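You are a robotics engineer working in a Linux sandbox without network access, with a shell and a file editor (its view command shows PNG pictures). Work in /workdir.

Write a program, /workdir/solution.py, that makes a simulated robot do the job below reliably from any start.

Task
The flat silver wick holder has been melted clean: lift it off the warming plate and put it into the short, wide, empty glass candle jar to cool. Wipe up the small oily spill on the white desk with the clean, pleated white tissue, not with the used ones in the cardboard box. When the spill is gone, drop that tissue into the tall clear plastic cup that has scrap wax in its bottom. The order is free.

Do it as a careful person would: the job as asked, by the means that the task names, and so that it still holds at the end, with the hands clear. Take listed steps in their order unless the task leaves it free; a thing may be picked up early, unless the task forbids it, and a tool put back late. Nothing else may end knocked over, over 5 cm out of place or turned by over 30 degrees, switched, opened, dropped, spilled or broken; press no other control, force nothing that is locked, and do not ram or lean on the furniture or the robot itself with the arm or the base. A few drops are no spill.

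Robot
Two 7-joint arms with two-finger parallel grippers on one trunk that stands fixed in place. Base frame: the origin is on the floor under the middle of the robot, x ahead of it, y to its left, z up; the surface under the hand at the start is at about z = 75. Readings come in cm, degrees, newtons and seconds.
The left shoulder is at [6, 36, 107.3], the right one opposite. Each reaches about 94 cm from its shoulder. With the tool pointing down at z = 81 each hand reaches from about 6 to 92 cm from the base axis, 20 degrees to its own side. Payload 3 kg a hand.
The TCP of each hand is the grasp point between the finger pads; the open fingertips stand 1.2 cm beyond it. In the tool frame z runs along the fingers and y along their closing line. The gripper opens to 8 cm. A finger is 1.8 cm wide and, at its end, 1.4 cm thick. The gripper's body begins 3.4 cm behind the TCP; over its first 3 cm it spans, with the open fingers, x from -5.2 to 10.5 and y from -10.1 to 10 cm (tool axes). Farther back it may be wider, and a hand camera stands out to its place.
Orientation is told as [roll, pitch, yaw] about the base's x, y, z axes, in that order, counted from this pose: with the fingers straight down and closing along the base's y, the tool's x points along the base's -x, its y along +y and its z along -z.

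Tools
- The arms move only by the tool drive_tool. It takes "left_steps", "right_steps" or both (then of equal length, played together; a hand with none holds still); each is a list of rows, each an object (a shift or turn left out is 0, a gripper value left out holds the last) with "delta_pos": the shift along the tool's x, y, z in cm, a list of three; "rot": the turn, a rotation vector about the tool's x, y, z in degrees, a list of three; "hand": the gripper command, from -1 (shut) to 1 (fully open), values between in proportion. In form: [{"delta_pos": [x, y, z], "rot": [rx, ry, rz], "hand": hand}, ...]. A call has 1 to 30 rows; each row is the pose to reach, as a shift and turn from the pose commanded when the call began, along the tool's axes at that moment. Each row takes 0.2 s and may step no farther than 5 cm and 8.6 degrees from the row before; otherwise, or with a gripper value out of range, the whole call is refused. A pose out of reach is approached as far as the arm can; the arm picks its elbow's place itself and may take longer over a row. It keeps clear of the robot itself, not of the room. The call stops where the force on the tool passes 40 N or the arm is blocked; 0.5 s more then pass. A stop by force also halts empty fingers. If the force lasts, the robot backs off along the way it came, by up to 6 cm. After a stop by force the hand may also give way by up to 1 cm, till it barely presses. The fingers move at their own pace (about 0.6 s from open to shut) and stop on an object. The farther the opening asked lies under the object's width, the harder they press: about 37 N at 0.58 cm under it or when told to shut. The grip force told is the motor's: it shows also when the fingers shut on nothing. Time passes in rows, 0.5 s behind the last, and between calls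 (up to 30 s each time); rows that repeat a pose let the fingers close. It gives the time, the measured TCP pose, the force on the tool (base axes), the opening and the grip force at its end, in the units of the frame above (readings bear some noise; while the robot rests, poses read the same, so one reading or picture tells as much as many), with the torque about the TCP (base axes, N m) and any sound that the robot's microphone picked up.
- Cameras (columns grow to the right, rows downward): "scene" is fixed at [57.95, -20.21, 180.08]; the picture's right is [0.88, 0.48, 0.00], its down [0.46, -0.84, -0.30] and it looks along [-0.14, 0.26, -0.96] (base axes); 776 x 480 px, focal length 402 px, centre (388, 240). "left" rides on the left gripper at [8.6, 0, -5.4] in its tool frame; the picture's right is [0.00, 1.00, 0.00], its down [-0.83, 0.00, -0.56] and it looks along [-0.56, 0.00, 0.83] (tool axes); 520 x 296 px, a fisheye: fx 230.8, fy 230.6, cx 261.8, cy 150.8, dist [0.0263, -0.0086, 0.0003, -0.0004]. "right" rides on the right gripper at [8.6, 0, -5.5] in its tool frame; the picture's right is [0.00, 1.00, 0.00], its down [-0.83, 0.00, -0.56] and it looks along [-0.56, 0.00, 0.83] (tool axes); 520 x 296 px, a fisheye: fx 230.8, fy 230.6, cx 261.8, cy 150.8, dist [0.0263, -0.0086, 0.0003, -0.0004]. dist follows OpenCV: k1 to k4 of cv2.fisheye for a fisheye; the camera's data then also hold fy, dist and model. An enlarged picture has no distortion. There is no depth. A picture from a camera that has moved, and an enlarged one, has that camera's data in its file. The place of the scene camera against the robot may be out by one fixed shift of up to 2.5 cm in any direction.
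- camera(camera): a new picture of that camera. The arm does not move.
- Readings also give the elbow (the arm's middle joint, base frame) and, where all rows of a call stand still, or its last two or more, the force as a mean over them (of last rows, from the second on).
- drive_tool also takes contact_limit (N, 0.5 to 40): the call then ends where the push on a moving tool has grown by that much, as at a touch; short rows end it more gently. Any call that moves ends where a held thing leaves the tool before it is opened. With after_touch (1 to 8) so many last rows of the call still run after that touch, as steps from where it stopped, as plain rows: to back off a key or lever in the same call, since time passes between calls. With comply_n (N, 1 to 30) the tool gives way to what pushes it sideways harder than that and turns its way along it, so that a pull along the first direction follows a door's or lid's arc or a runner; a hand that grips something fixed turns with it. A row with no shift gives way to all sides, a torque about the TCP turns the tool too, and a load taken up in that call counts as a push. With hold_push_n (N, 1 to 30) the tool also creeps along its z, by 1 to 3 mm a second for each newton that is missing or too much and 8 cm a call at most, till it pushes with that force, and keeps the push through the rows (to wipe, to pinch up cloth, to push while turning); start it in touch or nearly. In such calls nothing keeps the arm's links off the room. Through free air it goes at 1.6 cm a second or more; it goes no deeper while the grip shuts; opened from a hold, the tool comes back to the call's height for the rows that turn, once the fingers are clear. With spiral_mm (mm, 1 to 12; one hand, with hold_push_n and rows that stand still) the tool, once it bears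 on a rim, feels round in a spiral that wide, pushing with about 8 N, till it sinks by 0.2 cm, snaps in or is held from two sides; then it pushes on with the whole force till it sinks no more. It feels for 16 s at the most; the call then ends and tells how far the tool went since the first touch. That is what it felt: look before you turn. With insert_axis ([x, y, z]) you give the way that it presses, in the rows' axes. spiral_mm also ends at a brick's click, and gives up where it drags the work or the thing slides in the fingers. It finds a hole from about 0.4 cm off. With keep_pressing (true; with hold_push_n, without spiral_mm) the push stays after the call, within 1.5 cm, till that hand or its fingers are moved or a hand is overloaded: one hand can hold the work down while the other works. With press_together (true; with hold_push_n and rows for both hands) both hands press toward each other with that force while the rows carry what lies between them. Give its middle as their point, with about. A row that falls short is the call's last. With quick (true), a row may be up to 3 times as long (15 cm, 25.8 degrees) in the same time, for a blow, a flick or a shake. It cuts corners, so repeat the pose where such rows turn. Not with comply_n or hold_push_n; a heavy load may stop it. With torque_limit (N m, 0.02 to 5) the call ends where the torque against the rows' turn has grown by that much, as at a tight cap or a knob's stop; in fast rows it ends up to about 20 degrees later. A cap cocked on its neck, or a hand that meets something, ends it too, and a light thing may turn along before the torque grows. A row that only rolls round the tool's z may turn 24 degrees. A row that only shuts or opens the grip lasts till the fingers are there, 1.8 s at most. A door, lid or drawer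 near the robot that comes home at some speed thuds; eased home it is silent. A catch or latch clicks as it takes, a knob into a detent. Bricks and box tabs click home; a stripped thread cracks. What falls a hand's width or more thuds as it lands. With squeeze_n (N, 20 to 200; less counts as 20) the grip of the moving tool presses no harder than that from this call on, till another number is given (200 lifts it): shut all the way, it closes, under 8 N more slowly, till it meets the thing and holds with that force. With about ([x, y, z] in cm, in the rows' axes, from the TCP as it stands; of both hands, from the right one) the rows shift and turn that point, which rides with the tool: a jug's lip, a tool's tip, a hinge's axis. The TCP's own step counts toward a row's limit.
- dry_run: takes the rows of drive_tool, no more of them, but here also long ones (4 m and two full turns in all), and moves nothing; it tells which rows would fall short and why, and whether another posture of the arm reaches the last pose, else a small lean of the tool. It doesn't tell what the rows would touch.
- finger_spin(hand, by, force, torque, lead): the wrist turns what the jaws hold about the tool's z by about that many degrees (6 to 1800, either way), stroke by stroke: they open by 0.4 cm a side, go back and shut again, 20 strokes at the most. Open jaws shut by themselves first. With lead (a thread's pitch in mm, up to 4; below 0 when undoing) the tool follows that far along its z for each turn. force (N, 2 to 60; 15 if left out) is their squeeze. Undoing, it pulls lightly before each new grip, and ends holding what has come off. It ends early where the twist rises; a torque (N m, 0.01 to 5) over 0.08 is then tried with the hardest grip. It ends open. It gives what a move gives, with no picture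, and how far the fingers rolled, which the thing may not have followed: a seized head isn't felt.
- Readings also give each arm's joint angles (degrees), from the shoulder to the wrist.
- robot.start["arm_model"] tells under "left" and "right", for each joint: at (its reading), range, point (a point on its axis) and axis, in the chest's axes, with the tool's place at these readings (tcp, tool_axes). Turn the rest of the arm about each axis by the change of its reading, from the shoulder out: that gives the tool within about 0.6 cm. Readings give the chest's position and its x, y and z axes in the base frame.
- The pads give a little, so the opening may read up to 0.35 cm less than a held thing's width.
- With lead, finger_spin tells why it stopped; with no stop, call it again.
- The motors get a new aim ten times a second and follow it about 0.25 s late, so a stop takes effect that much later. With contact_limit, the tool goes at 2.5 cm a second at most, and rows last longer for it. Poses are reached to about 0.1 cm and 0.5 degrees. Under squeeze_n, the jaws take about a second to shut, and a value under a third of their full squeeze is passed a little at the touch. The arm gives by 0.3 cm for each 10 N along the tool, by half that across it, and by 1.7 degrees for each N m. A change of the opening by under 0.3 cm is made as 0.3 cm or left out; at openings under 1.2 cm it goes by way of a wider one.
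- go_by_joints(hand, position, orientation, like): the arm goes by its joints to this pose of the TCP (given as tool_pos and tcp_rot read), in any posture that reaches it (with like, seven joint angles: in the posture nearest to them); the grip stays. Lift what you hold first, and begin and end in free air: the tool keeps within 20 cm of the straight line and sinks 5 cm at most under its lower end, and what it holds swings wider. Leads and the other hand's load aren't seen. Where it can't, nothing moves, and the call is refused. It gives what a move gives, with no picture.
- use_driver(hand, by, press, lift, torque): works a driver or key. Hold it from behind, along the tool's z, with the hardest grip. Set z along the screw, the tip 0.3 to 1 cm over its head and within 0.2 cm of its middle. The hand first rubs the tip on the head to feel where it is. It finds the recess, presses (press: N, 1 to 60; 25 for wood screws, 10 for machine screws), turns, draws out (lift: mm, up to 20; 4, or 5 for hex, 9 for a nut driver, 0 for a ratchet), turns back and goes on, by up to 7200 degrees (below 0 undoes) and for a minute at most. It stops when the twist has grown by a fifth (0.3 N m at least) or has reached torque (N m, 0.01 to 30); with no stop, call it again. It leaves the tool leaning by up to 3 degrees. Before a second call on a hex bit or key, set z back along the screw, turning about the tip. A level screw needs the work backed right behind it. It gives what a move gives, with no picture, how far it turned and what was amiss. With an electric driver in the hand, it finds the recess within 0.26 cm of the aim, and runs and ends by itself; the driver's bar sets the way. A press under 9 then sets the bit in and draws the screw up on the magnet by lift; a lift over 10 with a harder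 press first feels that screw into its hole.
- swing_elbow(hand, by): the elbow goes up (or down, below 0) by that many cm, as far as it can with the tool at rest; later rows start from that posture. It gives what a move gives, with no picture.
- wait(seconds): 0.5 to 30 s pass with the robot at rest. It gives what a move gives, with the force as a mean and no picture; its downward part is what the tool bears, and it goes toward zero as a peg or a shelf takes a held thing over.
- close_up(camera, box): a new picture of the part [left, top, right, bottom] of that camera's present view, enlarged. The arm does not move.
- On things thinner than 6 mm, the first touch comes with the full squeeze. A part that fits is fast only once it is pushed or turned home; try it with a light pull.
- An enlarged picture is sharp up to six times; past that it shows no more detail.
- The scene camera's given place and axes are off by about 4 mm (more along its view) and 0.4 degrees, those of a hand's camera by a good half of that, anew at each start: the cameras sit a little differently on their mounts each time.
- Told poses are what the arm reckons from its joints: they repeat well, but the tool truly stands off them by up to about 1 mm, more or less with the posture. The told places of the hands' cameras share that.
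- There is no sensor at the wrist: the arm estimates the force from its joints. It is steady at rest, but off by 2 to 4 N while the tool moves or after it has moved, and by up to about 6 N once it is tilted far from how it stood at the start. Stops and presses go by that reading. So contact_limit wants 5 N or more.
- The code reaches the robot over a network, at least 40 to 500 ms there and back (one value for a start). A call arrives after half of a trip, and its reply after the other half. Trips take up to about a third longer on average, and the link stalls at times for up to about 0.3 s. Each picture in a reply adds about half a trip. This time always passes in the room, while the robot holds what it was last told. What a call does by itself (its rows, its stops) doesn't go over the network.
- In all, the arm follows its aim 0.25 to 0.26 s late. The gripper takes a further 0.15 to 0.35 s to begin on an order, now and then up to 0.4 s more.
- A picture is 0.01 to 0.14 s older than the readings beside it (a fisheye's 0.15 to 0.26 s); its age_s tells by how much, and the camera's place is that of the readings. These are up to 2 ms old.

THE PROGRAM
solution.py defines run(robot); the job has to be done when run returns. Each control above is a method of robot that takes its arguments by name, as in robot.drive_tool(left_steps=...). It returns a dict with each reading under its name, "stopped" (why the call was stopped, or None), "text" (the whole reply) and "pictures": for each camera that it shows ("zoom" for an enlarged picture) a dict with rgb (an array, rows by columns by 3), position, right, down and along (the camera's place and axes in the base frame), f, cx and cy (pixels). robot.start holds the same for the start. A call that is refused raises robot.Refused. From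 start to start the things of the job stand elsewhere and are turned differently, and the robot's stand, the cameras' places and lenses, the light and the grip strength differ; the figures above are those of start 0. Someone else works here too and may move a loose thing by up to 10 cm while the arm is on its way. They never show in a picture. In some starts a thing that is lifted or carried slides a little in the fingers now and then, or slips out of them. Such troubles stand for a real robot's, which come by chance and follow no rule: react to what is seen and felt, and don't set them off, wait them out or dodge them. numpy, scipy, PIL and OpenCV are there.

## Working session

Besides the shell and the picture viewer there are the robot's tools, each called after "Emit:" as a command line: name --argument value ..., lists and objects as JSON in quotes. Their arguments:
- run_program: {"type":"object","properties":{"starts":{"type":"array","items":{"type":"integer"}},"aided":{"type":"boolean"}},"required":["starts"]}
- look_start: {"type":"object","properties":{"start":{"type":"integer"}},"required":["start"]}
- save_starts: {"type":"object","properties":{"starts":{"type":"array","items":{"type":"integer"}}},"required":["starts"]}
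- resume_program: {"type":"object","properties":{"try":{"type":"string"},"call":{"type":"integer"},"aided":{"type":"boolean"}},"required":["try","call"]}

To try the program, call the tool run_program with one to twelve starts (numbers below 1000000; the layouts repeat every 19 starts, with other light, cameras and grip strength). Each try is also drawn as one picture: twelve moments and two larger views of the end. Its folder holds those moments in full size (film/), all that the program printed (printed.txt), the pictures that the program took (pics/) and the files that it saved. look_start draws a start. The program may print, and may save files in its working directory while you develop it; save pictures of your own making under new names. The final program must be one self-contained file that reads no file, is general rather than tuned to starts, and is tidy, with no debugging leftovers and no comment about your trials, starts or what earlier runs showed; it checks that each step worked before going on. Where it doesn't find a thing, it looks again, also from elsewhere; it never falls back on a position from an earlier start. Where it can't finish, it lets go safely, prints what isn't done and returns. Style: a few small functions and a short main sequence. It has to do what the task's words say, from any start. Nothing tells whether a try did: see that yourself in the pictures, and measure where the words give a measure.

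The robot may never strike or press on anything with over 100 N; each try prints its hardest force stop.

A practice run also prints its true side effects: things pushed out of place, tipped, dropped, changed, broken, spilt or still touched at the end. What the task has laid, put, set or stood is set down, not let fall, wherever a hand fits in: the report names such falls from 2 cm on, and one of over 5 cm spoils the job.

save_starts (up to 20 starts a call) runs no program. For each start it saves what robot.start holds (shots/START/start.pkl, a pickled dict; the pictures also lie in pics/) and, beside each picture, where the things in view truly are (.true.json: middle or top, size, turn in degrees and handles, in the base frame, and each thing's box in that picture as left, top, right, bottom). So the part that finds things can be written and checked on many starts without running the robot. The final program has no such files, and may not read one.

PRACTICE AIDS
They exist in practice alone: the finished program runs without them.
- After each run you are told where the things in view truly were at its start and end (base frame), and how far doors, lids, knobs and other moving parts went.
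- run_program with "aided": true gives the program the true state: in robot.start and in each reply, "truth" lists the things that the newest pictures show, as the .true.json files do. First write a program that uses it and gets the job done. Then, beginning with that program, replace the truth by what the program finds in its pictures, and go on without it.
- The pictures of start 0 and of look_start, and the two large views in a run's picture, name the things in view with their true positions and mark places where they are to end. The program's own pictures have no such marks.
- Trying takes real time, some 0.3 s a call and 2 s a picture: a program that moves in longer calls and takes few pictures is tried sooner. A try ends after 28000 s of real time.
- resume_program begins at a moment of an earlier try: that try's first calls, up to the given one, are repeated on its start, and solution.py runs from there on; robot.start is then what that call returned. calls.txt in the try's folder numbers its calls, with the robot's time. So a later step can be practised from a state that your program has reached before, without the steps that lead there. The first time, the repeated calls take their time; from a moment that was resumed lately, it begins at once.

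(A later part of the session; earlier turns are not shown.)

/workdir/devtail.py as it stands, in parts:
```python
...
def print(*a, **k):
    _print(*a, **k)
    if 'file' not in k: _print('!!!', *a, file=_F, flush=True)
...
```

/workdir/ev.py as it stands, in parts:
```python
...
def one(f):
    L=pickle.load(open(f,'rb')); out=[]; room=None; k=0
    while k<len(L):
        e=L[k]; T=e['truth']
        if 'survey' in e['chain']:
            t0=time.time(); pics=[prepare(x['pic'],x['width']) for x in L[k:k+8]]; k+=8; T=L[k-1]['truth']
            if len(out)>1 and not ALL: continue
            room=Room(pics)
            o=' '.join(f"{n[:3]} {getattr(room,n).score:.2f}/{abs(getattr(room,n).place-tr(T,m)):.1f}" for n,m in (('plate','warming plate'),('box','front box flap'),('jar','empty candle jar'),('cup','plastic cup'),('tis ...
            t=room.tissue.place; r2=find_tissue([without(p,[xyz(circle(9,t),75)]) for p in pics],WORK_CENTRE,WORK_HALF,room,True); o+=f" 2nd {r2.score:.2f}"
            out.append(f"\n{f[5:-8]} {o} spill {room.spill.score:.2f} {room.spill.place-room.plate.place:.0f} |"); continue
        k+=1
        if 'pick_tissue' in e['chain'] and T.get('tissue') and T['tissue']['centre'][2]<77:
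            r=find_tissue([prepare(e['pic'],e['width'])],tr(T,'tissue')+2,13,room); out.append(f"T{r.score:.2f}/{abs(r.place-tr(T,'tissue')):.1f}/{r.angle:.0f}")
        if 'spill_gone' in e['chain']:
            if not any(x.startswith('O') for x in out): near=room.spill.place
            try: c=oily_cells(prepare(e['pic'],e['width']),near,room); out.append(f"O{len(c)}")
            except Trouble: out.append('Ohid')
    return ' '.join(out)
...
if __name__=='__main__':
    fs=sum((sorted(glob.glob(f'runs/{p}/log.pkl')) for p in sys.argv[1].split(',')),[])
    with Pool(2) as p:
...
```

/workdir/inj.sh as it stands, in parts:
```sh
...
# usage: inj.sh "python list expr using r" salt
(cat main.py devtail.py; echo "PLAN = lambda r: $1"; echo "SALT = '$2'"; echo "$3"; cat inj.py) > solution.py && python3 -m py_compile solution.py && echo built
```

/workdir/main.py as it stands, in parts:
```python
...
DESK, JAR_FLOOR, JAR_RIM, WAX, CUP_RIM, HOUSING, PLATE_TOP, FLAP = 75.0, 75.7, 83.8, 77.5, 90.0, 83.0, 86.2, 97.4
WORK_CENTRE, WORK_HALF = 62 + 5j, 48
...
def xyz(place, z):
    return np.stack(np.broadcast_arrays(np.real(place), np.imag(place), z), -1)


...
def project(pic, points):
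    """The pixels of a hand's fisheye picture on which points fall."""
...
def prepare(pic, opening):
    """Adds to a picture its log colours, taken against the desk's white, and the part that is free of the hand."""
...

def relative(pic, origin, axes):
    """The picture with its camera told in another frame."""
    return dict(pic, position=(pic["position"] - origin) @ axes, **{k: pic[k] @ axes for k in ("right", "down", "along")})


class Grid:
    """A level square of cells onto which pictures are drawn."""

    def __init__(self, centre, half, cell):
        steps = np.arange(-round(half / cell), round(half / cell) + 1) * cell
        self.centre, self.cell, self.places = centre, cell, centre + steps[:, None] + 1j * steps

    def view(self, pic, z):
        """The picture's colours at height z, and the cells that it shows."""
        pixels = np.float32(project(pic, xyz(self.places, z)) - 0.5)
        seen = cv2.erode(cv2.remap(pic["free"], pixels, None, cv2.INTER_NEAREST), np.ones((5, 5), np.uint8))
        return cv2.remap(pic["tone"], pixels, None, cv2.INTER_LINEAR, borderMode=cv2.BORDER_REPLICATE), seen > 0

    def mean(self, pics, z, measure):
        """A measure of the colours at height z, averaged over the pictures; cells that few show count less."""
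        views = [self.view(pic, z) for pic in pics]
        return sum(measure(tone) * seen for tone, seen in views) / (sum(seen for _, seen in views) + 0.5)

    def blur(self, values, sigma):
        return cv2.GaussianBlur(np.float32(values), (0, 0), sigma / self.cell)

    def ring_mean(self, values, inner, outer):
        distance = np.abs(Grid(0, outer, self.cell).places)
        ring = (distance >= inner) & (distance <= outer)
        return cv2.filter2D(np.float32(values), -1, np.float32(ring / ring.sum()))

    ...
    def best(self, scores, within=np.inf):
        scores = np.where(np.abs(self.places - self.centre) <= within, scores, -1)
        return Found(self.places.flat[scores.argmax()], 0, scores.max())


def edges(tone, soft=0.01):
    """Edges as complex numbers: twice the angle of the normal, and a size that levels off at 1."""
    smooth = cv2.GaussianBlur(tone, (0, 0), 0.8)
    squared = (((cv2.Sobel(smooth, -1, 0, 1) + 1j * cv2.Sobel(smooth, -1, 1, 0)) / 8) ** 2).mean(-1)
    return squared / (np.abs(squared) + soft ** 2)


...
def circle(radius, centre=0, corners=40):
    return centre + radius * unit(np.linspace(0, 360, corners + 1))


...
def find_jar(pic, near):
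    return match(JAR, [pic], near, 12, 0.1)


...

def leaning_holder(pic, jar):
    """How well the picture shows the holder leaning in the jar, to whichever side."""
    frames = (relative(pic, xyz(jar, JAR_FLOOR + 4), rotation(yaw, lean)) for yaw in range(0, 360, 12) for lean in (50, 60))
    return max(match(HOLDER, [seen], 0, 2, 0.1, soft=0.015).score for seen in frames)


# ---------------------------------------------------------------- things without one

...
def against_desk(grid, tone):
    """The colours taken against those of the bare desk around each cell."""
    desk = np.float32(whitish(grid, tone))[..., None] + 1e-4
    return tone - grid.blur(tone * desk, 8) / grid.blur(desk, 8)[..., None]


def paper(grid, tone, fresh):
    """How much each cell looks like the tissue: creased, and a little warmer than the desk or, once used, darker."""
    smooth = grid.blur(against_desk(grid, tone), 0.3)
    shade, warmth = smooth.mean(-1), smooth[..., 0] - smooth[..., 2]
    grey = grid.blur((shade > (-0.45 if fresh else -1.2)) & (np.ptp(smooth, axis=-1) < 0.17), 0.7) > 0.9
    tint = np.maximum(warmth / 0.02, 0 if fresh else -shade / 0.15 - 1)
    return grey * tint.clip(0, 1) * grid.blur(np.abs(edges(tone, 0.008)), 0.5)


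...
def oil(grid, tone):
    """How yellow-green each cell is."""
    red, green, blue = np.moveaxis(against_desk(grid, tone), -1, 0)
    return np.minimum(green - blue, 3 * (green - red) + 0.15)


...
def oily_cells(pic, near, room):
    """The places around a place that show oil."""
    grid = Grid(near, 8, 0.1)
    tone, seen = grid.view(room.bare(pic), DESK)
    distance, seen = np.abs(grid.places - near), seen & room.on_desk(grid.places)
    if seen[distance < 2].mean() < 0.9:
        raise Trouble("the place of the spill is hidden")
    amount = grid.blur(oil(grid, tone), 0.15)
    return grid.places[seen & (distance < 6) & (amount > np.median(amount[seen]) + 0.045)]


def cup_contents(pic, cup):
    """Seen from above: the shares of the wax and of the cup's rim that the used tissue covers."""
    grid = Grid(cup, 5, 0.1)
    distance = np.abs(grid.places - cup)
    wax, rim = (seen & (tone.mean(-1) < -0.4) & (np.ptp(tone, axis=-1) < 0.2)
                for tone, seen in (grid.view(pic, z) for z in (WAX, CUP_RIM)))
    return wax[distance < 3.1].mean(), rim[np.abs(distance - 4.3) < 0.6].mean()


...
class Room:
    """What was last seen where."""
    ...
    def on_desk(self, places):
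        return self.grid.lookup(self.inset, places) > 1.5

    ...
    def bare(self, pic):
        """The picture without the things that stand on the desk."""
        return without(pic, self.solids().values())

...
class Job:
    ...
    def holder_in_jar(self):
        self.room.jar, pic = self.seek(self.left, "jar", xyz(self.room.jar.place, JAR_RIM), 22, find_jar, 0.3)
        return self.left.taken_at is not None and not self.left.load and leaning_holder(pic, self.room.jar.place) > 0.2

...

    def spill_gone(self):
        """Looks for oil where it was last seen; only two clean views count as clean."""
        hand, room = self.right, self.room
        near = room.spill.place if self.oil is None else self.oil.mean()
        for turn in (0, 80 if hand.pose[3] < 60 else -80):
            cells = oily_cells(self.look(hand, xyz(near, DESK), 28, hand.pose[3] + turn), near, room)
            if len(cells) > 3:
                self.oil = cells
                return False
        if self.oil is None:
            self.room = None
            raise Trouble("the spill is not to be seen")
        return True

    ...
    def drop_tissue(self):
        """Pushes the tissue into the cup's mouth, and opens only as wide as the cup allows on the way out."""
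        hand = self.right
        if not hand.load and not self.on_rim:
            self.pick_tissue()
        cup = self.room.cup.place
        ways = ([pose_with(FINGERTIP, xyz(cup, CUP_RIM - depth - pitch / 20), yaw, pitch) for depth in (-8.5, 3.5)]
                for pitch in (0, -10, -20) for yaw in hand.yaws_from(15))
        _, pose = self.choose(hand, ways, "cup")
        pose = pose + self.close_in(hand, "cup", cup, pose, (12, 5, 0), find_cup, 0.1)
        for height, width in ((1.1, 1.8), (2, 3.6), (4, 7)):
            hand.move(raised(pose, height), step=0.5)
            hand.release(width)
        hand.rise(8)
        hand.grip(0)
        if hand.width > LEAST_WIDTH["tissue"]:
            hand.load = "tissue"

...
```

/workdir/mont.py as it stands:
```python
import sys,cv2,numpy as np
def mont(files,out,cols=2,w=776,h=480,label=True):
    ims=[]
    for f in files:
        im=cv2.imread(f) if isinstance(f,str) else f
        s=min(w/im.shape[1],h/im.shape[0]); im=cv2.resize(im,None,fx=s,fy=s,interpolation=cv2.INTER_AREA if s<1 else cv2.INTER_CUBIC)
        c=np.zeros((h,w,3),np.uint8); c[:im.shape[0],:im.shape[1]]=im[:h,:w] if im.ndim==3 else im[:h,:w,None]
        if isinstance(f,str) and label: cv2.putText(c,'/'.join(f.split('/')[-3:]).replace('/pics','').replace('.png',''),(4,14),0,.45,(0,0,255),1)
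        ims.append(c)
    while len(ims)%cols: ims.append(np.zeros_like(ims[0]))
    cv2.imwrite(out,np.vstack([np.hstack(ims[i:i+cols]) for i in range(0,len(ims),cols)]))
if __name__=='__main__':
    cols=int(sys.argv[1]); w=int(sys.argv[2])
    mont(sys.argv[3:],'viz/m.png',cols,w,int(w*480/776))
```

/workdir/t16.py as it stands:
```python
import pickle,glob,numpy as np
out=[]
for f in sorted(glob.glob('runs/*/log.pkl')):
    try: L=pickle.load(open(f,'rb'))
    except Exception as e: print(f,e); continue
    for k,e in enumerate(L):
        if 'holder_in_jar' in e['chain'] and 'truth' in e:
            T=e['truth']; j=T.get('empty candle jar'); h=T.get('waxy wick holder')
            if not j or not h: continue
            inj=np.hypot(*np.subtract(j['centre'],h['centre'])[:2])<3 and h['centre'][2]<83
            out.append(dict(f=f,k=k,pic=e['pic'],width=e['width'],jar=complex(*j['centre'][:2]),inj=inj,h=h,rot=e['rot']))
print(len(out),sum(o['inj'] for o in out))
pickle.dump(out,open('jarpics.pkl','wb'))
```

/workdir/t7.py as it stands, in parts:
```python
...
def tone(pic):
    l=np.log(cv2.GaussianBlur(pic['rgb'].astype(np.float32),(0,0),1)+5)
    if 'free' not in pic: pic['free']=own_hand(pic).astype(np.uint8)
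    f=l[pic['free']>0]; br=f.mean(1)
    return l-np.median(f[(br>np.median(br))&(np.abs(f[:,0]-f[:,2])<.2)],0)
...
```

```bash
cd /workdir && sed -i "s/if 'holder_in_jar' in e\['chain'\] and 'truth' in e:/if isinstance(e,dict) and 'holder_in_jar' in e.get('chain','') and 'truth' in e and 'width' in e:/" t16.py && python3 t16.py && cat > t17.py <<'EOF'
import pickle,numpy as np,cv2
from main import *
from mont import mont
D=pickle.load(open('jarpics.pkl','rb')); res=[]
for d in D:
    if not d['inj'] and len([r for r in res if not r[0]])>25: continue
    p=prepare(d['pic'],d['width']); j=find_jar(p,d['jar']).place
    res.append((d['inj'],leaning_holder(p,j),d,project(p,xyz(j,80))))
a=sorted([r for r in res if r[0]],key=lambda r:r[1]); b=sorted([r for r in res if not r[0]],key=lambda r:-r[1])
print(np.round([r[1] for r in a],2)); print(np.round([r[1] for r in b],2))
ims=[]
for r in a[:12]+a[-3:]+b[:5]:
    u,v=np.int32(r[3]); im=r[2]['pic']['rgb'][max(0,v-55):v+55,u-55:u+55,::-1]; im=cv2.resize(im,(300,300),interpolation=cv2.INTER_CUBIC); cv2.putText(im,f"{r[2]['f'][5:-8]} {r[1]:.2f}",(4,14),0,.5,(0,0,255),1); ims.append(im)
mont(ims,'viz/m.png',5,300,300)
EOF
time python3 t17.py
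```

```text
75 17
[0.18 0.2  0.21 0.21 0.22 0.23 0.24 0.25 0.27 0.28 0.31 0.33 0.34 0.34
 0.37 0.37 0.41]
[0.13 0.12 0.12 0.12 0.12 0.11 0.11 0.11 0.11 0.11 0.11 0.1  0.09 0.09
 0.08 0.08 0.08 0.08 0.08 0.08 0.08 0.08 0.07 0.07 0.07 0.07]
real	0m42.050s
user	0m41.986s
sys	0m0.284s
```

View /workdir/viz/m.png

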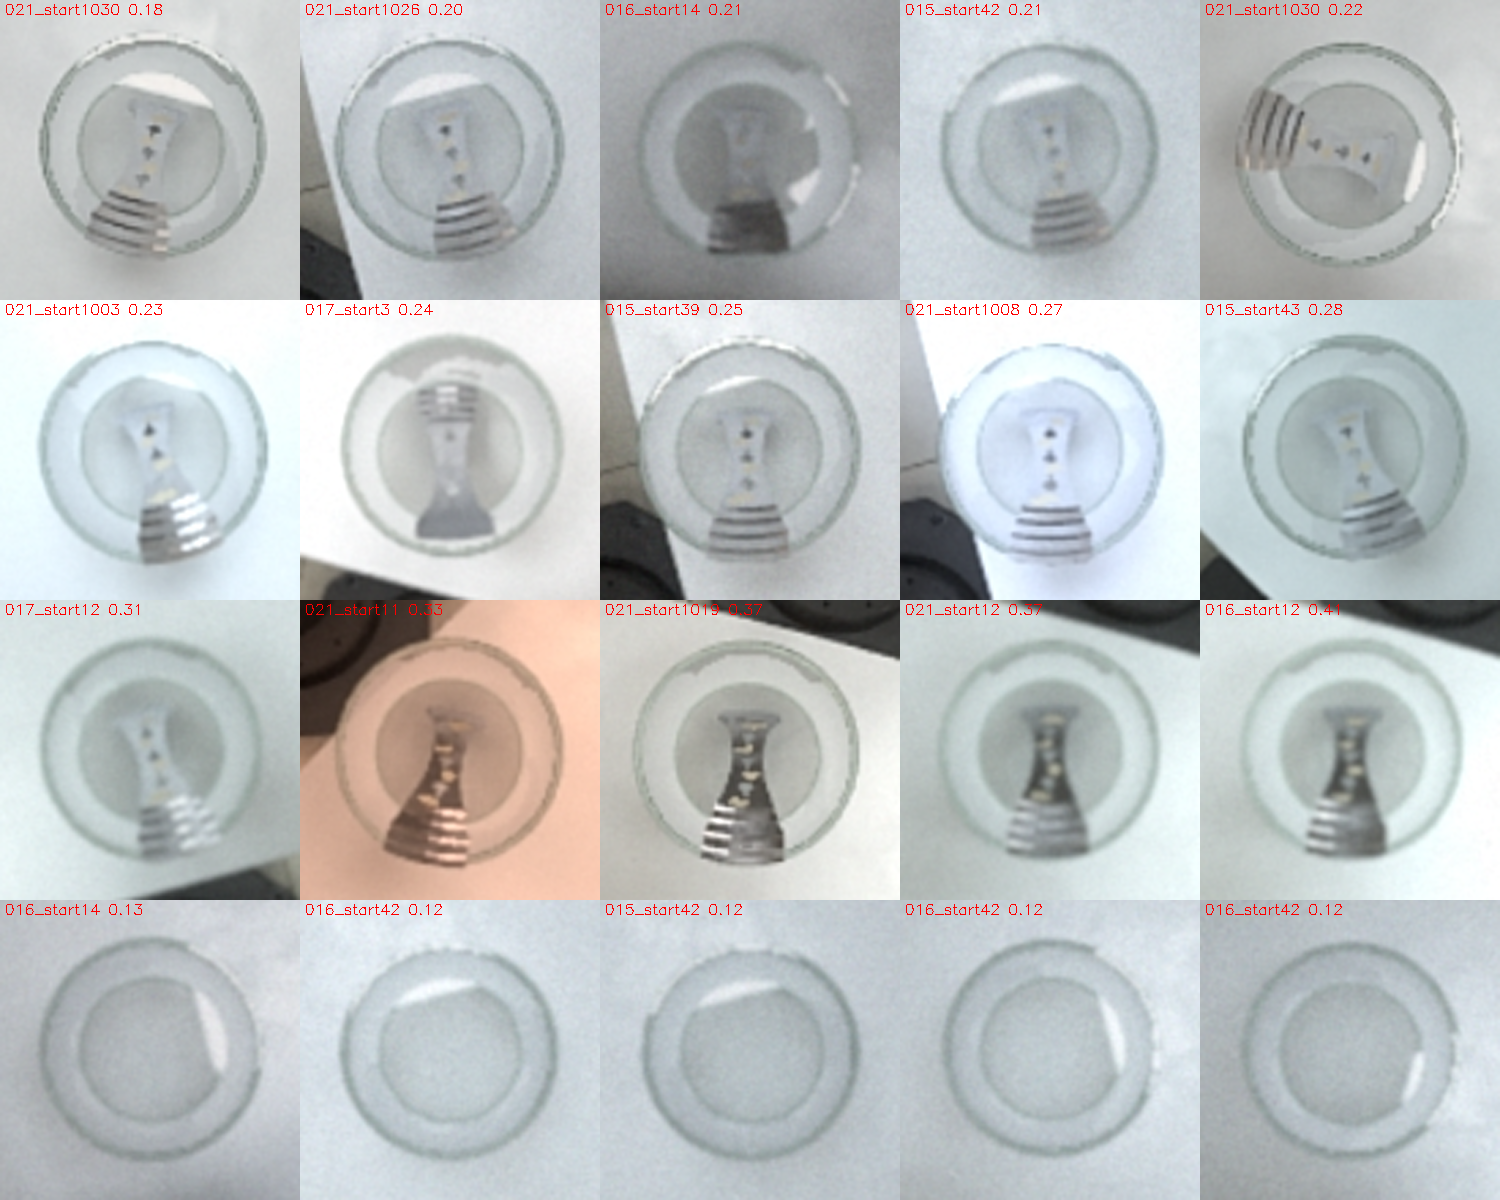

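```bash
cd /workdir && cat > t17.py <<'EOF'
import pickle,numpy as np,cv2
from main import *
D=pickle.load(open('jarpics.pkl','rb')); res=[]
for d in D:
    p=prepare(d['pic'],d['width']); j=find_jar(p,d['jar']).place
    g=Grid(j,3,0.1); tone,seen=g.view(p,JAR_FLOOR); r=np.abs(g.places-j); sh=tone.mean(-1)
    fine=g.blur(sh,0.2)-g.blur(sh,0.7)
    res.append((d['inj'],np.ptp(g.blur(sh,.2)[r<1.6]),fine[r<1.5].std(),np.ptp(fine[r<1.5]),np.abs(edges(tone))[r<1.6].mean(), np.abs(edges(g.blur(tone,.15)))[r<1.6].mean()))
res=np.array(res); np.set_printoptions(suppress=True,linewidth=200)
for c in range(1,6):
    print(c,np.round(np.sort(res[res[:,0]==1,c])[:8],3),np.round(np.sort(res[res[:,0]==0,c])[::-1][:8],3))
EOF
time python3 t17.py
```

```text
1 [0.148 0.157 0.166 0.184 0.195 0.217 0.23  0.233] [0.082 0.073 0.071 0.07  0.069 0.067 0.065 0.062]
2 [0.021 0.022 0.031 0.032 0.032 0.033 0.038 0.038] [0.013 0.012 0.011 0.011 0.008 0.007 0.007 0.007]
3 [0.093 0.126 0.146 0.152 0.177 0.178 0.208 0.22 ] [0.063 0.057 0.055 0.053 0.035 0.033 0.032 0.031]
4 [0.532 0.536 0.55  0.553 0.555 0.584 0.598 0.601] [0.192 0.189 0.188 0.173 0.171 0.162 0.161 0.161]
5 [0.441 0.458 0.471 0.473 0.493 0.513 0.524 0.532] [0.085 0.082 0.08  0.079 0.077 0.077 0.077 0.076]
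real	0m3.385s
user	0m3.246s
sys	0m0.452s
```

```bash
cd /workdir && python3 - <<'EOF'
import re
s=open('main.py').read()
a=s.index('def leaning_holder'); b=s.index('# ---------------------------------------------------------------- things without one')
s=s[:a].rstrip()+'\n\n\n'+s[b:]
a=s.index('def relative('); b=s.index('class Grid')
s=s[:a]+s[b:]
s=s.replace('''def cup_contents(pic, cup):''','''def jar_contents(pic, jar):
    """Seen from above: the share of edges in the middle of the jar's floor, which is smooth while it is empty."""
    grid = Grid(jar, 3, 0.1)
    tone, _ = grid.view(pic, JAR_FLOOR)
    return np.abs(edges(grid.blur(tone, 0.15)))[np.abs(grid.places - jar) < 1.6].mean()


def cup_contents(pic, cup):''')
s=s.replace("leaning_holder(pic, self.room.jar.place) > 0.2","jar_contents(pic, self.room.jar.place) > 0.25")
s=s.replace("pose, (12, 5, 0), find_cup, 0.1)","pose, (12, 5, 0), find_cup, 0.1, slack=2.5)")
open('main.py','w').write(s)
s=open('devtail.py').read().replace('leaning_holder','jar_contents'); open('devtail.py','w').write(s)
EOF
cat > t18.py <<'EOF'
import pickle,glob,numpy as np,cv2
from multiprocessing import Pool
from main import *
cv2.setNumThreads(1)
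def one(f):
    L=pickle.load(open(f,'rb'))
    if not isinstance(L[0],dict) or 'width' not in L[0] or len(L)<8 or not all('survey' in e['chain'] for e in L[:8]): return None
    pics=[prepare(x['pic'],x['width']) for x in L[:8]]
    return dict(f=f[5:-8],raw=[(x['pic'],x['width']) for x in L[:8]],room=Room(pics),T=L[7]['truth'])
if __name__=='__main__':
    fs=sorted(glob.glob('runs/01[3-9]*/log.pkl')+glob.glob('runs/02*/log.pkl')); seen={}
    for f in fs: seen[f.split('start')[1].split('/')[0]]=f
    with Pool(2) as p: out=[o for o in p.map(one,list(seen.values())) if o]
    print([o['f'] for o in out]); pickle.dump(out,open('surveys.pkl','wb'))
EOF
time python3 t18.py
```

```text
['015_start39', '013_start40', '013_start41', '015_start43', '016_start44', '021_start12', '016_start14', '021_start11', '017_start16', '017_start3', '017_start7', '017_start9', '021_start1003', '021_start1008', '021_start1013', '021_start1019', '021_start1026', '021_start1030']
real	0m47.576s
user	1m31.371s
sys	0m2.386s
```

```bash
cd /workdir && cat > t19.py <<'EOF'
import pickle,numpy as np,cv2,sys
from multiprocessing import Pool
from main import *
from mont import mont
cv2.setNumThreads(1)
def one(d):
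    room=d['room']; pics=[room.bare(prepare(*x)) for x in d['raw']]
    grid=Grid(WORK_CENTRE,WORK_HALF+10,.25)
    like=grid.mean(pics,DESK+.5,lambda t:paper(grid,t,True))*room.on_desk(grid.places)
    busy=grid.mean(pics,DESK+.5,lambda t:np.abs(edges(t,.03)))
    col=sum(t*s[...,None] for t,s in (grid.view(p,DESK+.5) for p in pics))/(sum(grid.view(p,DESK+.5)[1] for p in pics)[...,None]+.01)
    seen=sum(grid.view(p,DESK+.5)[1] for p in pics)
    return dict(f=d['f'],like=like,busy=busy,col=col,seen=seen,t=complex(*d['T']['tissue']['centre'][:2]),desk=room.on_desk(grid.places),plate=room.plate)
if __name__=='__main__':
    D=pickle.load(open('surveys.pkl','rb'))
    with Pool(2) as p: R=p.map(one,D)
    pickle.dump(R,open('tis.pkl','wb'))
    grid=Grid(WORK_CENTRE,WORK_HALF+10,.25); ims=[]
    for r in R:
        sc=grid.blur(grid.ring_mean(r['like'],0,4.5)-.7*grid.ring_mean(r['busy'],8,10),1)
        far=np.abs(grid.places-r['t'])>9
        a=grid.best(sc*~far,48); b=grid.best(sc*far,48)
        print(r['f'],f"{a.score:.2f} 2nd {b.score:.2f} at {b.place:.0f}")
        im=np.uint8(np.clip(np.exp(r['col'])*200,0,255))[::-1,::-1,::-1].copy()
        for q,c in ((a.place,(0,255,0)),(b.place,(0,0,255))):
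            i=(q-grid.places[0,0])/.25; cv2.circle(im,(im.shape[1]-1-int(i.imag),im.shape[0]-1-int(i.real)),24,c,1)
        ims.append((b.score,im,np.uint8(np.clip(r['like']*300,0,255))[::-1,::-1]))
    ims.sort(key=lambda x:-x[0]); mont([x[1] for x in ims[:3]]+[x[2] for x in ims[:3]],'viz/m.png',3,465,465)
EOF
time python3 t19.py
```

```text
015_start39 0.50 2nd 0.33 at 74+4j
013_start40 0.44 2nd 0.20 at 67+13j
013_start41 0.51 2nd 0.31 at 74+3j
015_start43 0.50 2nd 0.32 at 75+4j
016_start44 0.50 2nd 0.40 at 79+3j
021_start12 0.52 2nd 0.37 at 79+3j
016_start14 0.47 2nd 0.37 at 80+4j
021_start11 0.52 2nd 0.41 at 79+3j
017_start16 0.51 2nd 0.33 at 75+3j
017_start3 0.48 2nd 0.32 at 75+4j
017_start7 0.49 2nd 0.22 at 77+4j
017_start9 0.52 2nd 0.38 at 80+3j
021_start1003 0.51 2nd 0.31 at 74+4j
021_start1008 0.35 2nd 0.27 at 73+4j
021_start1013 0.50 2nd 0.38 at 80+3j
021_start1019 0.51 2nd 0.39 at 80+3j
021_start1026 0.48 2nd 0.40 at 80+3j
021_start1030 0.50 2nd 0.33 at 74+3j
real	0m12.979s
user	0m23.742s
sys	0m1.006s
```

View /workdir/viz/m.png

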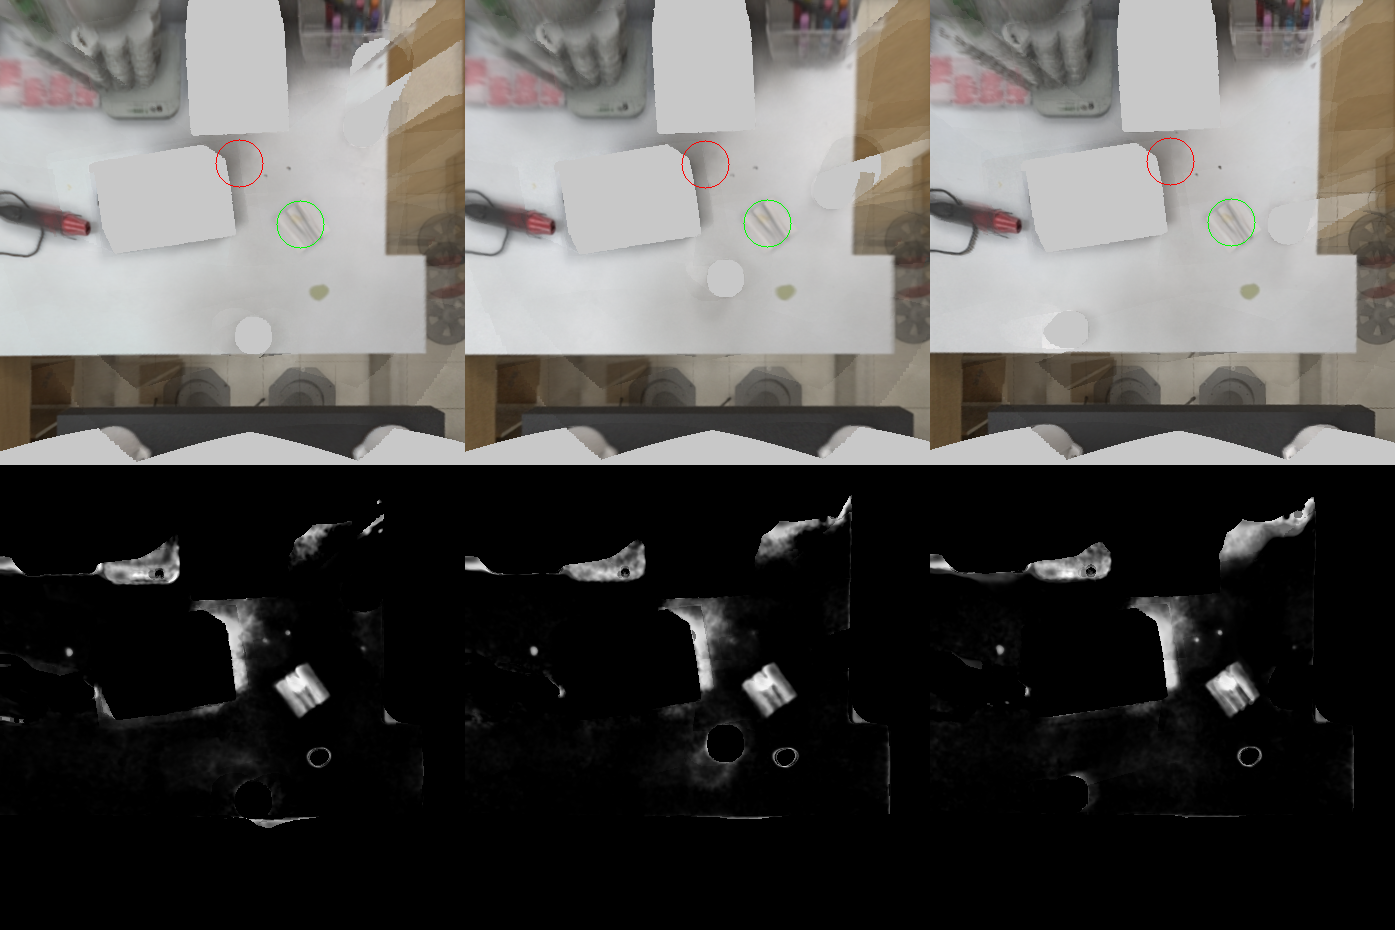

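```bash
cd /workdir && cat > t20.py <<'EOF'
import pickle,numpy as np,cv2,sys
from multiprocessing import Pool
from main import *
from mont import mont
cv2.setNumThreads(1)
def pap(grid,tone,v):
    smooth = grid.blur(against_desk(grid, tone), 0.3)
    shade, warmth = smooth.mean(-1), smooth[..., 0] - smooth[..., 2]
    grey = grid.blur((shade > -0.45) & (np.ptp(smooth, axis=-1) < 0.17), 0.7) > 0.9
    tint = (warmth / 0.02).clip(0,1)
    if v==0: c=np.abs(edges(tone,.008))
    if v==1: c=np.abs(edges(tone-grid.blur(tone,.8),.005))
    if v==2: c=np.abs(edges(tone-grid.blur(tone,1.5),.006))
    if v==3:
        g=grid.blur(tone.mean(-1),.2); gx=(cv2.Sobel(g,-1,0,1)+1j*cv2.Sobel(g,-1,1,0))/8
        u=gx/(np.abs(gx)+.004); c=(grid.blur(np.abs(u),1)-np.hypot(grid.blur(u.real,1),grid.blur(u.imag,1)))*1.6
    return grey*tint*grid.blur(c,.5)
def one(d):
    room=d['room']; pics=[room.bare(prepare(*x)) for x in d['raw']]
    grid=Grid(WORK_CENTRE,WORK_HALF+10,.25); t=complex(*d['T']['tissue']['centre'][:2]); far=np.abs(grid.places-t)>9
    busy=grid.mean(pics,DESK+.5,lambda t:np.abs(edges(t,.03))); o=d['f']
    for v in range(4):
        like=grid.mean(pics,DESK+.5,lambda t:pap(grid,t,v))*room.on_desk(grid.places)
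        sc=grid.blur(grid.ring_mean(like,0,4.5)-.7*grid.ring_mean(busy,8,10),1)
        a=grid.best(sc*~far,48); b=grid.best(sc*far,48)
        o+=f" | {a.score:.2f}/{abs(a.place-t):.1f} {b.score:.2f} {b.place:.0f}"
    return o
if __name__=='__main__':
    D=pickle.load(open('surveys.pkl','rb'))
    with Pool(2) as p: print('\n'.join(p.map(one,D)))
EOF
time python3 t20.py
```

```text
015_start39 | 0.50/1.0 0.33 74+4j | 0.54/1.0 0.18 89+24j | 0.53/1.2 0.19 75+4j | 0.61/1.0 0.25 88+24j
013_start40 | 0.44/0.5 0.20 67+13j | 0.47/0.5 0.13 84+33j | 0.47/0.5 0.15 66+13j | 0.50/0.8 0.20 84+33j
013_start41 | 0.51/0.2 0.31 74+3j | 0.55/0.2 0.19 88+23j | 0.54/0.2 0.19 75+3j | 0.61/0.2 0.28 88+23j
015_start43 | 0.50/0.8 0.32 75+4j | 0.54/0.8 0.22 77+4j | 0.53/0.8 0.21 77+4j | 0.60/0.8 0.26 89+24j
016_start44 | 0.50/0.4 0.40 79+3j | 0.53/0.6 0.22 79+3j | 0.53/0.6 0.23 79+3j | 0.59/0.6 0.27 94+23j
021_start12 | 0.52/0.6 0.37 79+3j | 0.54/0.6 0.26 80+3j | 0.54/0.6 0.25 80+3j | 0.60/0.6 0.29 94+23j
016_start14 | 0.47/1.0 0.37 80+4j | 0.50/1.0 0.26 81+4j | 0.49/1.0 0.24 81+4j | 0.53/1.0 0.30 94+23j
021_start11 | 0.52/0.7 0.41 79+3j | 0.57/0.6 0.26 80+3j | 0.56/0.8 0.25 80+3j | 0.62/0.8 0.29 94+23j
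017_start16 | 0.51/0.6 0.33 75+3j | 0.55/0.6 0.18 77+4j | 0.54/0.5 0.19 77+4j | 0.60/0.6 0.22 88+23j
017_start3 | 0.48/0.7 0.32 75+4j | 0.52/0.8 0.20 77+4j | 0.51/0.7 0.20 76+4j | 0.58/0.8 0.24 88+23j
017_start7 | 0.49/0.2 0.22 77+4j | 0.53/0.2 0.17 77+4j | 0.52/0.5 0.18 77+4j | 0.58/0.2 0.23 89+23j
017_start9 | 0.52/0.4 0.38 80+3j | 0.55/0.4 0.22 94+23j | 0.54/0.6 0.22 94+23j | 0.60/0.8 0.31 94+23j
021_start1003 | 0.51/0.6 0.31 74+4j | 0.55/0.6 0.21 89+24j | 0.54/0.5 0.21 89+24j | 0.61/0.6 0.32 89+24j
021_start1008 | 0.35/0.7 0.27 73+4j | 0.39/0.5 0.18 42-17j | 0.38/0.7 0.17 42-17j | 0.44/0.5 0.09 41-17j
021_start1013 | 0.50/0.9 0.38 80+3j | 0.54/0.9 0.21 95+23j | 0.53/1.1 0.21 80+2j | 0.59/0.9 0.27 94+23j
021_start1019 | 0.51/0.6 0.39 80+3j | 0.55/0.6 0.26 94+23j | 0.54/0.6 0.25 94+23j | 0.59/0.8 0.35 94+23j
021_start1026 | 0.48/0.8 0.40 80+3j | 0.51/0.8 0.21 94+23j | 0.50/0.8 0.20 79+2j | 0.56/0.8 0.29 94+23j
021_start1030 | 0.50/0.8 0.33 74+3j | 0.54/0.8 0.20 89+23j | 0.53/0.8 0.19 89+23j | 0.60/0.8 0.29 89+23j
real	0m34.540s
user	1m7.382s
sys	0m0.898s
```

```bash
cd /workdir && python3 - <<'EOF'
s=open('main.py').read()
s=s.replace("grid.blur(np.abs(edges(tone, 0.008)), 0.5)","grid.blur(np.abs(edges(tone - grid.blur(tone, 0.8), 0.005)), 0.5)")
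open('main.py','w').write(s)
EOF
time python3 ev.py '016*,017*,021*'
```

```text
016_start12 pla 0.61/0.6 box 0.58/0.4 jar 0.42/0.2 cup 0.56/0.4 tis 0.53/0.6 2nd 0.26 spill 0.14 -21-38j | O1627 T0.42/0.4/36 T0.43/0.9/38 T0.49/1.8/-26 O275 O0 O0
016_start14 pla 0.62/0.9 box 0.59/0.1 jar 0.62/0.3 cup 0.56/0.2 tis 0.50/1.0 2nd 0.26 spill 0.14 -22-38j | O1507 T0.40/0.2/35 T0.44/0.7/36 T0.47/1.2/26 O478 O0 O0
016_start42 pla 0.58/0.5 box 0.69/0.3 jar 0.54/0.4 cup 0.61/0.1 tis 0.52/1.0 2nd 0.20 spill 0.14 -22-37j | 
016_start42 pla 0.52/0.9 box 0.67/0.1 jar 0.52/0.4 cup 0.58/0.1 tis 0.51/0.8 2nd 0.21 spill 0.14 -22-38j | O1559 T0.41/0.2/36 T0.44/0.2/38 T0.45/0.4/39 O1425 O0 O0
016_start44 pla 0.62/0.9 box 0.59/0.3 jar 0.43/0.4 cup 0.63/0.3 tis 0.53/0.6 2nd 0.22 spill 0.14 -22-39j | O1578 T0.42/0.2/35 T0.42/1.0/32 T0.48/1.9/-23 O1101 O0 O0
017_start11 pla 0.63/0.9 box 0.59/0.4 jar 0.40/0.2 cup 0.61/0.6 tis 0.56/0.6 2nd 0.25 spill 0.14 -22-38j | 
017_start11 pla 0.62/0.9 box 0.70/0.4 jar 0.41/0.2 cup 0.52/0.6 tis 0.51/0.5 2nd 0.23 spill 0.15 -22-38j | Ohid O1729 O1718 O1713 O1713
017_start12 pla 0.61/0.6 box 0.59/0.1 jar 0.43/0.2 cup 0.54/0.3 tis 0.53/0.6 2nd 0.26 spill 0.14 -22-38j | O1654 T0.38/0.6/36 T0.34/0.8/38 T0.50/1.6/-12 O1639 T0.22/1.0/-63 T0.24/1.1/-66 T0.36/2.1/-50 O1642 T0.20/0.9/-62 T0.19/1.0/-64 T0.38/2.1/-54 O1647 T0.23/0.7/-62 T0.21/1.1/-64 T0.37/2.1/-53 O1651
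017_start16 pla 0.61/0.5 box 0.70/0.1 jar 0.54/0.3 cup 0.62/0.2 tis 0.55/0.6 2nd 0.18 spill 0.15 -22-38j | O1501 T0.43/0.0/36 T0.45/0.8/35 T0.49/1.5/-8 O37 O0 O0 T0.27/0.2/-65 T0.28/0.2/-65 T0.28/0.4/-65 T0.29/0.4/-62 T0.27/0.2/-66 T0.28/0.2/-65 T0.28/0.0/-61 T0.28/0.0/-63 T0.28/0.0/-67
017_start3 pla 0.59/0.7 box 0.67/0.4 jar 0.48/0.3 cup 0.61/0.2 tis 0.52/0.8 2nd 0.20 spill 0.15 -21-38j | O1542 T0.40/0.2/36 T0.37/0.6/38 T0.40/2.0/40 O947 O0 O0 T0.36/0.5/-23 T0.36/0.5/-20 T0.36/0.6/-25 T0.36/0.5/-23 T0.37/0.4/-19 T0.36/0.6/-26 T0.37/0.6/-22 T0.37/0.5/-23 T0.36/0.6/-25
017_start7 pla 0.52/0.5 box 0.57/0.5 jar 0.45/0.1 cup 0.50/0.6 tis 0.53/0.2 2nd 0.17 spill 0.15 -22-38j | O1510 T0.38/0.2/36 T0.44/1.2/37 T0.47/2.0/-13 O247 O0 O0
017_start9 pla 0.63/0.5 box 0.59/0.3 jar 0.62/0.4 cup 0.64/0.4 tis 0.55/0.4 2nd 0.22 spill 0.15 -22-38j | O1545 T0.43/0.6/35 T0.45/0.5/34 T0.48/1.0/29 O1654 T0.27/0.2/48 T0.28/1.6/38 T0.34/2.6/27 O1675 T0.33/0.6/45 T0.29/1.6/38 T0.32/2.9/18 O1646 T0.30/0.2/46 T0.29/1.6/36 T0.31/2.9/18 O1661
021_start1003 pla 0.55/1.0 box 0.69/0.3 jar 0.59/0.7 cup 0.62/0.1 tis 0.55/0.6 2nd 0.21 spill 0.15 -21-39j | O1560 T0.42/0.2/36 T0.43/0.9/39 T0.46/2.1/-7 O249 O0 O0
021_start1008 pla 0.60/1.0 box 0.71/0.4 jar 0.48/0.2 cup 0.59/0.3 tis 0.39/0.5 2nd 0.18 spill 0.12 -22-38j | O1556 T0.38/0.2/36 T0.36/1.1/38 T0.43/2.9/40 O979 O0 O0
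021_start1013 pla 0.63/0.5 box 0.59/0.4 jar 0.45/0.5 cup 0.63/0.3 tis 0.54/0.9 2nd 0.21 spill 0.14 -22-38j | O1530 T0.40/0.6/36 T0.41/0.2/38 T0.45/1.5/-15 O783 O0 O0
021_start1019 pla 0.61/0.9 box 0.59/0.3 jar 0.40/0.7 cup 0.58/0.2 tis 0.55/0.6 2nd 0.26 spill 0.15 -22-38j | O1619 T0.43/0.3/35 T0.44/0.7/39 T0.47/1.8/10 O472 O0 O0
021_start1026 pla 0.61/0.5 box 0.57/0.7 jar 0.62/0.4 cup 0.62/0.2 tis 0.51/0.8 2nd 0.21 spill 0.15 -22-38j | O1520 T0.41/0.3/35 T0.32/0.4/37 T0.31/1.3/36 O1050 O0 O0
021_start1030 pla 0.62/0.5 box 0.70/0.3 jar 0.65/0.5 cup 0.62/0.1 tis 0.54/0.8 2nd 0.20 spill 0.15 -22-38j | 
021_start1030 pla 0.59/0.9 box 0.70/0.3 jar 0.53/0.3 cup 0.60/0.2 tis 0.53/0.8 2nd 0.19 spill 0.14 -22-38j | O1556 T0.35/0.4/36 T0.43/1.3/36 T0.44/0.6/38 O1312 O83 O0 O0
021_start11 pla 0.62/0.9 box 0.60/0.3 jar 0.40/0.2 cup 0.61/0.6 tis 0.57/0.6 2nd 0.26 spill 0.14 -22-38j | O1528 T0.40/0.4/36 T0.43/0.6/36 T0.47/1.6/17 O211 O0 O0
021_start12 pla 0.60/0.6 box 0.59/0.4 jar 0.43/0.2 cup 0.55/0.4 tis 0.54/0.6 2nd 0.26 spill 0.15 -22-38j | O1655 T0.40/0.6/36 T0.37/0.6/39 T0.47/1.6/-6 O361 O0 O0
real	1m23.272s
user	2m28.321s
sys	0m9.640s
```

```bash
cd /workdir && cat > t21.py <<'EOF'
import pickle,glob,numpy as np,cv2,sys
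from main import *
from mont import mont
ims=[]
for f in sum((sorted(glob.glob(f'runs/{p}/log.pkl')) for p in sys.argv[1].split(',')),[]):
    L=pickle.load(open(f,'rb')); E=[e for e in L if 'spill_gone' in e['chain']]
    pl=complex(*L[7]['truth']['warming plate']['centre'][:2]); g=Grid(pl-21.8-38j,7,.1); col=[]
    for e in [E[0]]+E[-3:]:
        p=prepare(e['pic'],e['width']); t,s=g.view(p,DESK); a=g.blur(oil(g,t),.15); a=a-np.median(a[s])
        im=cv2.applyColorMap(np.uint8(np.clip(a/.06*200+55,0,255)*s),cv2.COLORMAP_INFERNO); col.append(im)
        cv2.putText(im,f"{a[np.abs(g.places-g.centre)<4].max():.3f}",(3,135),0,.45,(255,255,255),1)
    cv2.putText(col[0],f[9:-8],(3,12),0,.45,(255,255,255),1); ims.append(np.vstack(col))
cv2.imwrite('viz/m.png',cv2.resize(np.hstack(ims),None,fx=1.2,fy=1.2))
EOF
python3 t21.py '021*'
```

```text
(no output)
```

View /workdir/viz/m.png

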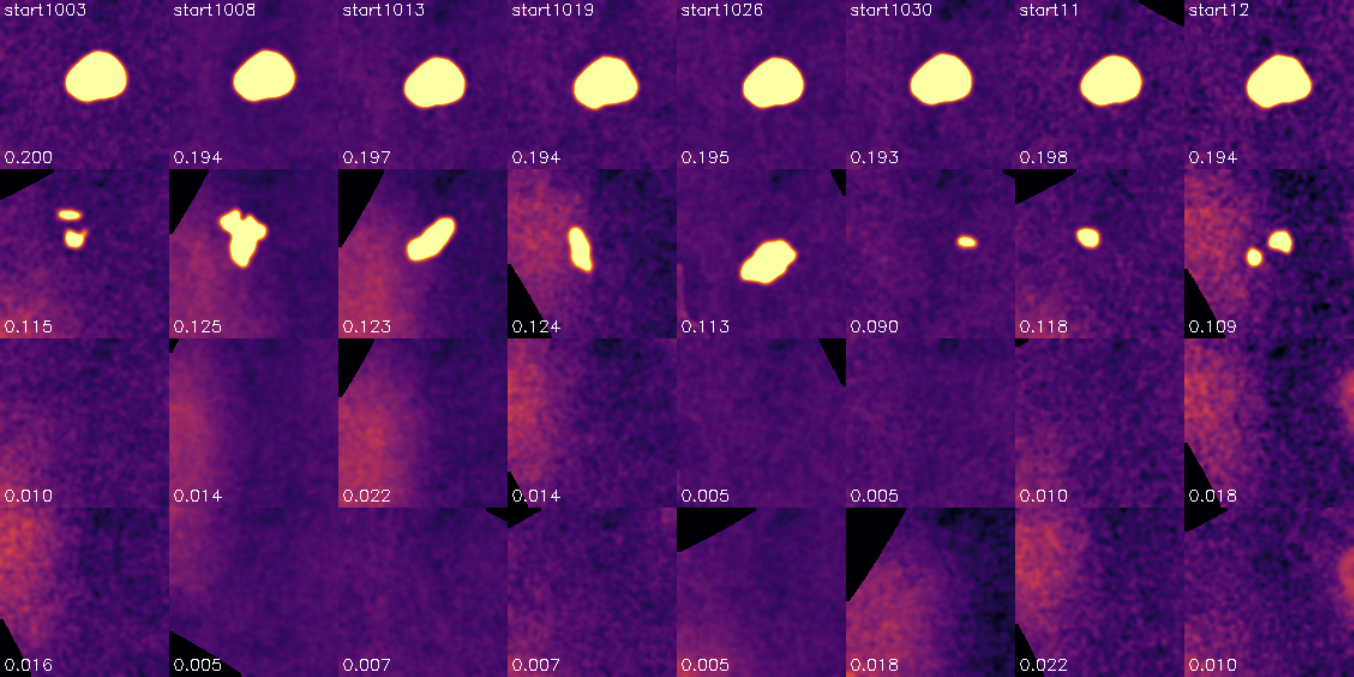

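```bash
cd /workdir && cat > t22.py <<'EOF'
import pickle,glob,numpy as np,cv2,sys
from main import *
S={d['f'].split('start')[1]:d['room'] for d in pickle.load(open('surveys.pkl','rb'))}
for f in sum((sorted(glob.glob(f'runs/{p}/log.pkl')) for p in '015*,016*,021*'.split(',')),[]):
    room=S.get(f.split('start')[1].split('/')[0])
    if not room: continue
    L=pickle.load(open(f,'rb')); E=[e for e in L if 'spill_gone' in e['chain']]; near=room.spill.place; o=f[5:-8]
    for e in E:
        p=prepare(e['pic'],e['width']); g=Grid(near,8,.1); t,s=g.view(room.bare(p),DESK); s&=room.on_desk(g.places); d=np.abs(g.places-near)
        a=g.blur(oil(g,t),.15); b=a-cv2.morphologyEx(g.blur(a,.3),cv2.MORPH_OPEN,np.ones((61,61),np.uint8)); a=a-np.median(a[s]); b=b-np.median(b[s])
        o+=f" {np.sort(a[s&(d<6)])[-4]:.3f}/{np.sort(b[s&(d<6)])[-4]:.3f}"
        c=oily_cells(p,near,room)
        if len(c)>3: near=c.mean()
    print(o)
EOF
python3 t22.py
```

```text
015_start39 0.188/0.188 0.110/0.110 0.006/0.006 0.010/0.007
015_start43 0.197/0.197 0.112/0.112 0.013/0.009 0.029/0.016
015_start44 0.195/0.196 0.112/0.111 0.020/0.006 0.015/0.006
016_start12 0.191/0.189 0.115/0.109 0.025/0.014 0.015/0.008
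016_start14 0.194/0.194 0.117/0.118 0.019/0.017 0.024/0.013
016_start44 0.191/0.191 0.118/0.117 0.021/0.005 0.017/0.008
021_start1003 0.198/0.198 0.113/0.113 0.011/0.007 0.024/0.011
021_start1008 0.192/0.193 0.125/0.119 0.018/0.007 0.010/0.005
021_start1013 0.197/0.197 0.123/0.117 0.022/0.007 0.007/0.007
021_start1019 0.193/0.193 0.125/0.115 0.021/0.009 0.009/0.008
021_start1026 0.194/0.195 0.113/0.113 0.005/0.005 0.010/0.005
021_start1030 0.191/0.192 0.115/0.115 0.088/0.089 0.005/0.005 0.019/0.007
021_start11 0.197/0.196 0.118/0.118 0.010/0.007 0.023/0.010
021_start12 0.193/0.193 0.109/0.109 0.025/0.015 0.018/0.017
```

```bash
cd /workdir && sed -i 's/np.median(amount\[seen\]) + 0.045/np.median(amount[seen]) + 0.05/' main.py && cat inj.sh inj.py && ./inj.sh "[('place_holder/close_in/travel', r.uniform(.3,.6)), ('tissue_in_cup/seek/look/travel', .5)]" 5 "ATTEMPTS = 6" && tail -30 solution.py | head -5
```

```text
#!/bin/sh
# usage: inj.sh "python list expr using r" salt
(cat main.py devtail.py; echo "PLAN = lambda r: $1"; echo "SALT = '$2'"; echo "$3"; cat inj.py) > solution.py && python3 -m py_compile solution.py && echo built

# ================= dev: forced drops
import random as _rnd
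class _Drop:
    def __init__(s, r, plan): s._r = r; s.start = r.start; s.Refused = r.Refused; s.plan = plan; s.w = {}
    def __getattr__(s, name): return getattr(s._r, name)
    def drive_tool(s, **kw):
        h = 'left' if 'left_steps' in kw else 'right'; rows = kw[h + '_steps']; ch = _chain()
        if s.plan and ch.endswith(s.plan[0][0]) and 'hand' not in rows[0] and 0.1 < s.w.get(h, 0) < 3:
            _, frac = s.plan.pop(0)
            kw[h + '_steps'] = rows[:max(1, int(len(rows) * frac))]
            s._r.drive_tool(**kw)
            if h == 'right' and 'hold_push_n' in kw: s._r.drive_tool(right_steps=[dict(delta_pos=[0, 0, -1], hand=.5), dict(delta_pos=[0, 0, -4], hand=.5)])
            s._r.drive_tool(**{h + '_steps': [dict(hand=.2)] * 4})
            rep = dict(s._r.drive_tool(**{h + '_steps': [dict(hand=-1)]})); rep['stopped'] = 'FORCED DROP'
        else: rep = s._r.drive_tool(**kw)
        s.w[h] = rep[h + '_grip_width']
        return rep
def run(robot):
    rnd = _rnd.Random(str(robot.start['left_tool_pos']) + SALT)
    try: _run(_Spy(_Drop(robot, PLAN(rnd))))
    finally: _pk.dump(_LOG, open('log.pkl', 'wb'))
built
    _print(*a, **k)
    if 'file' not in k: _print('!!!', *a, file=_F, flush=True)
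def run(robot):
    try: _run(_Spy(robot))
    finally: _pk.dump(_LOG, open('log.pkl', 'wb'))
```

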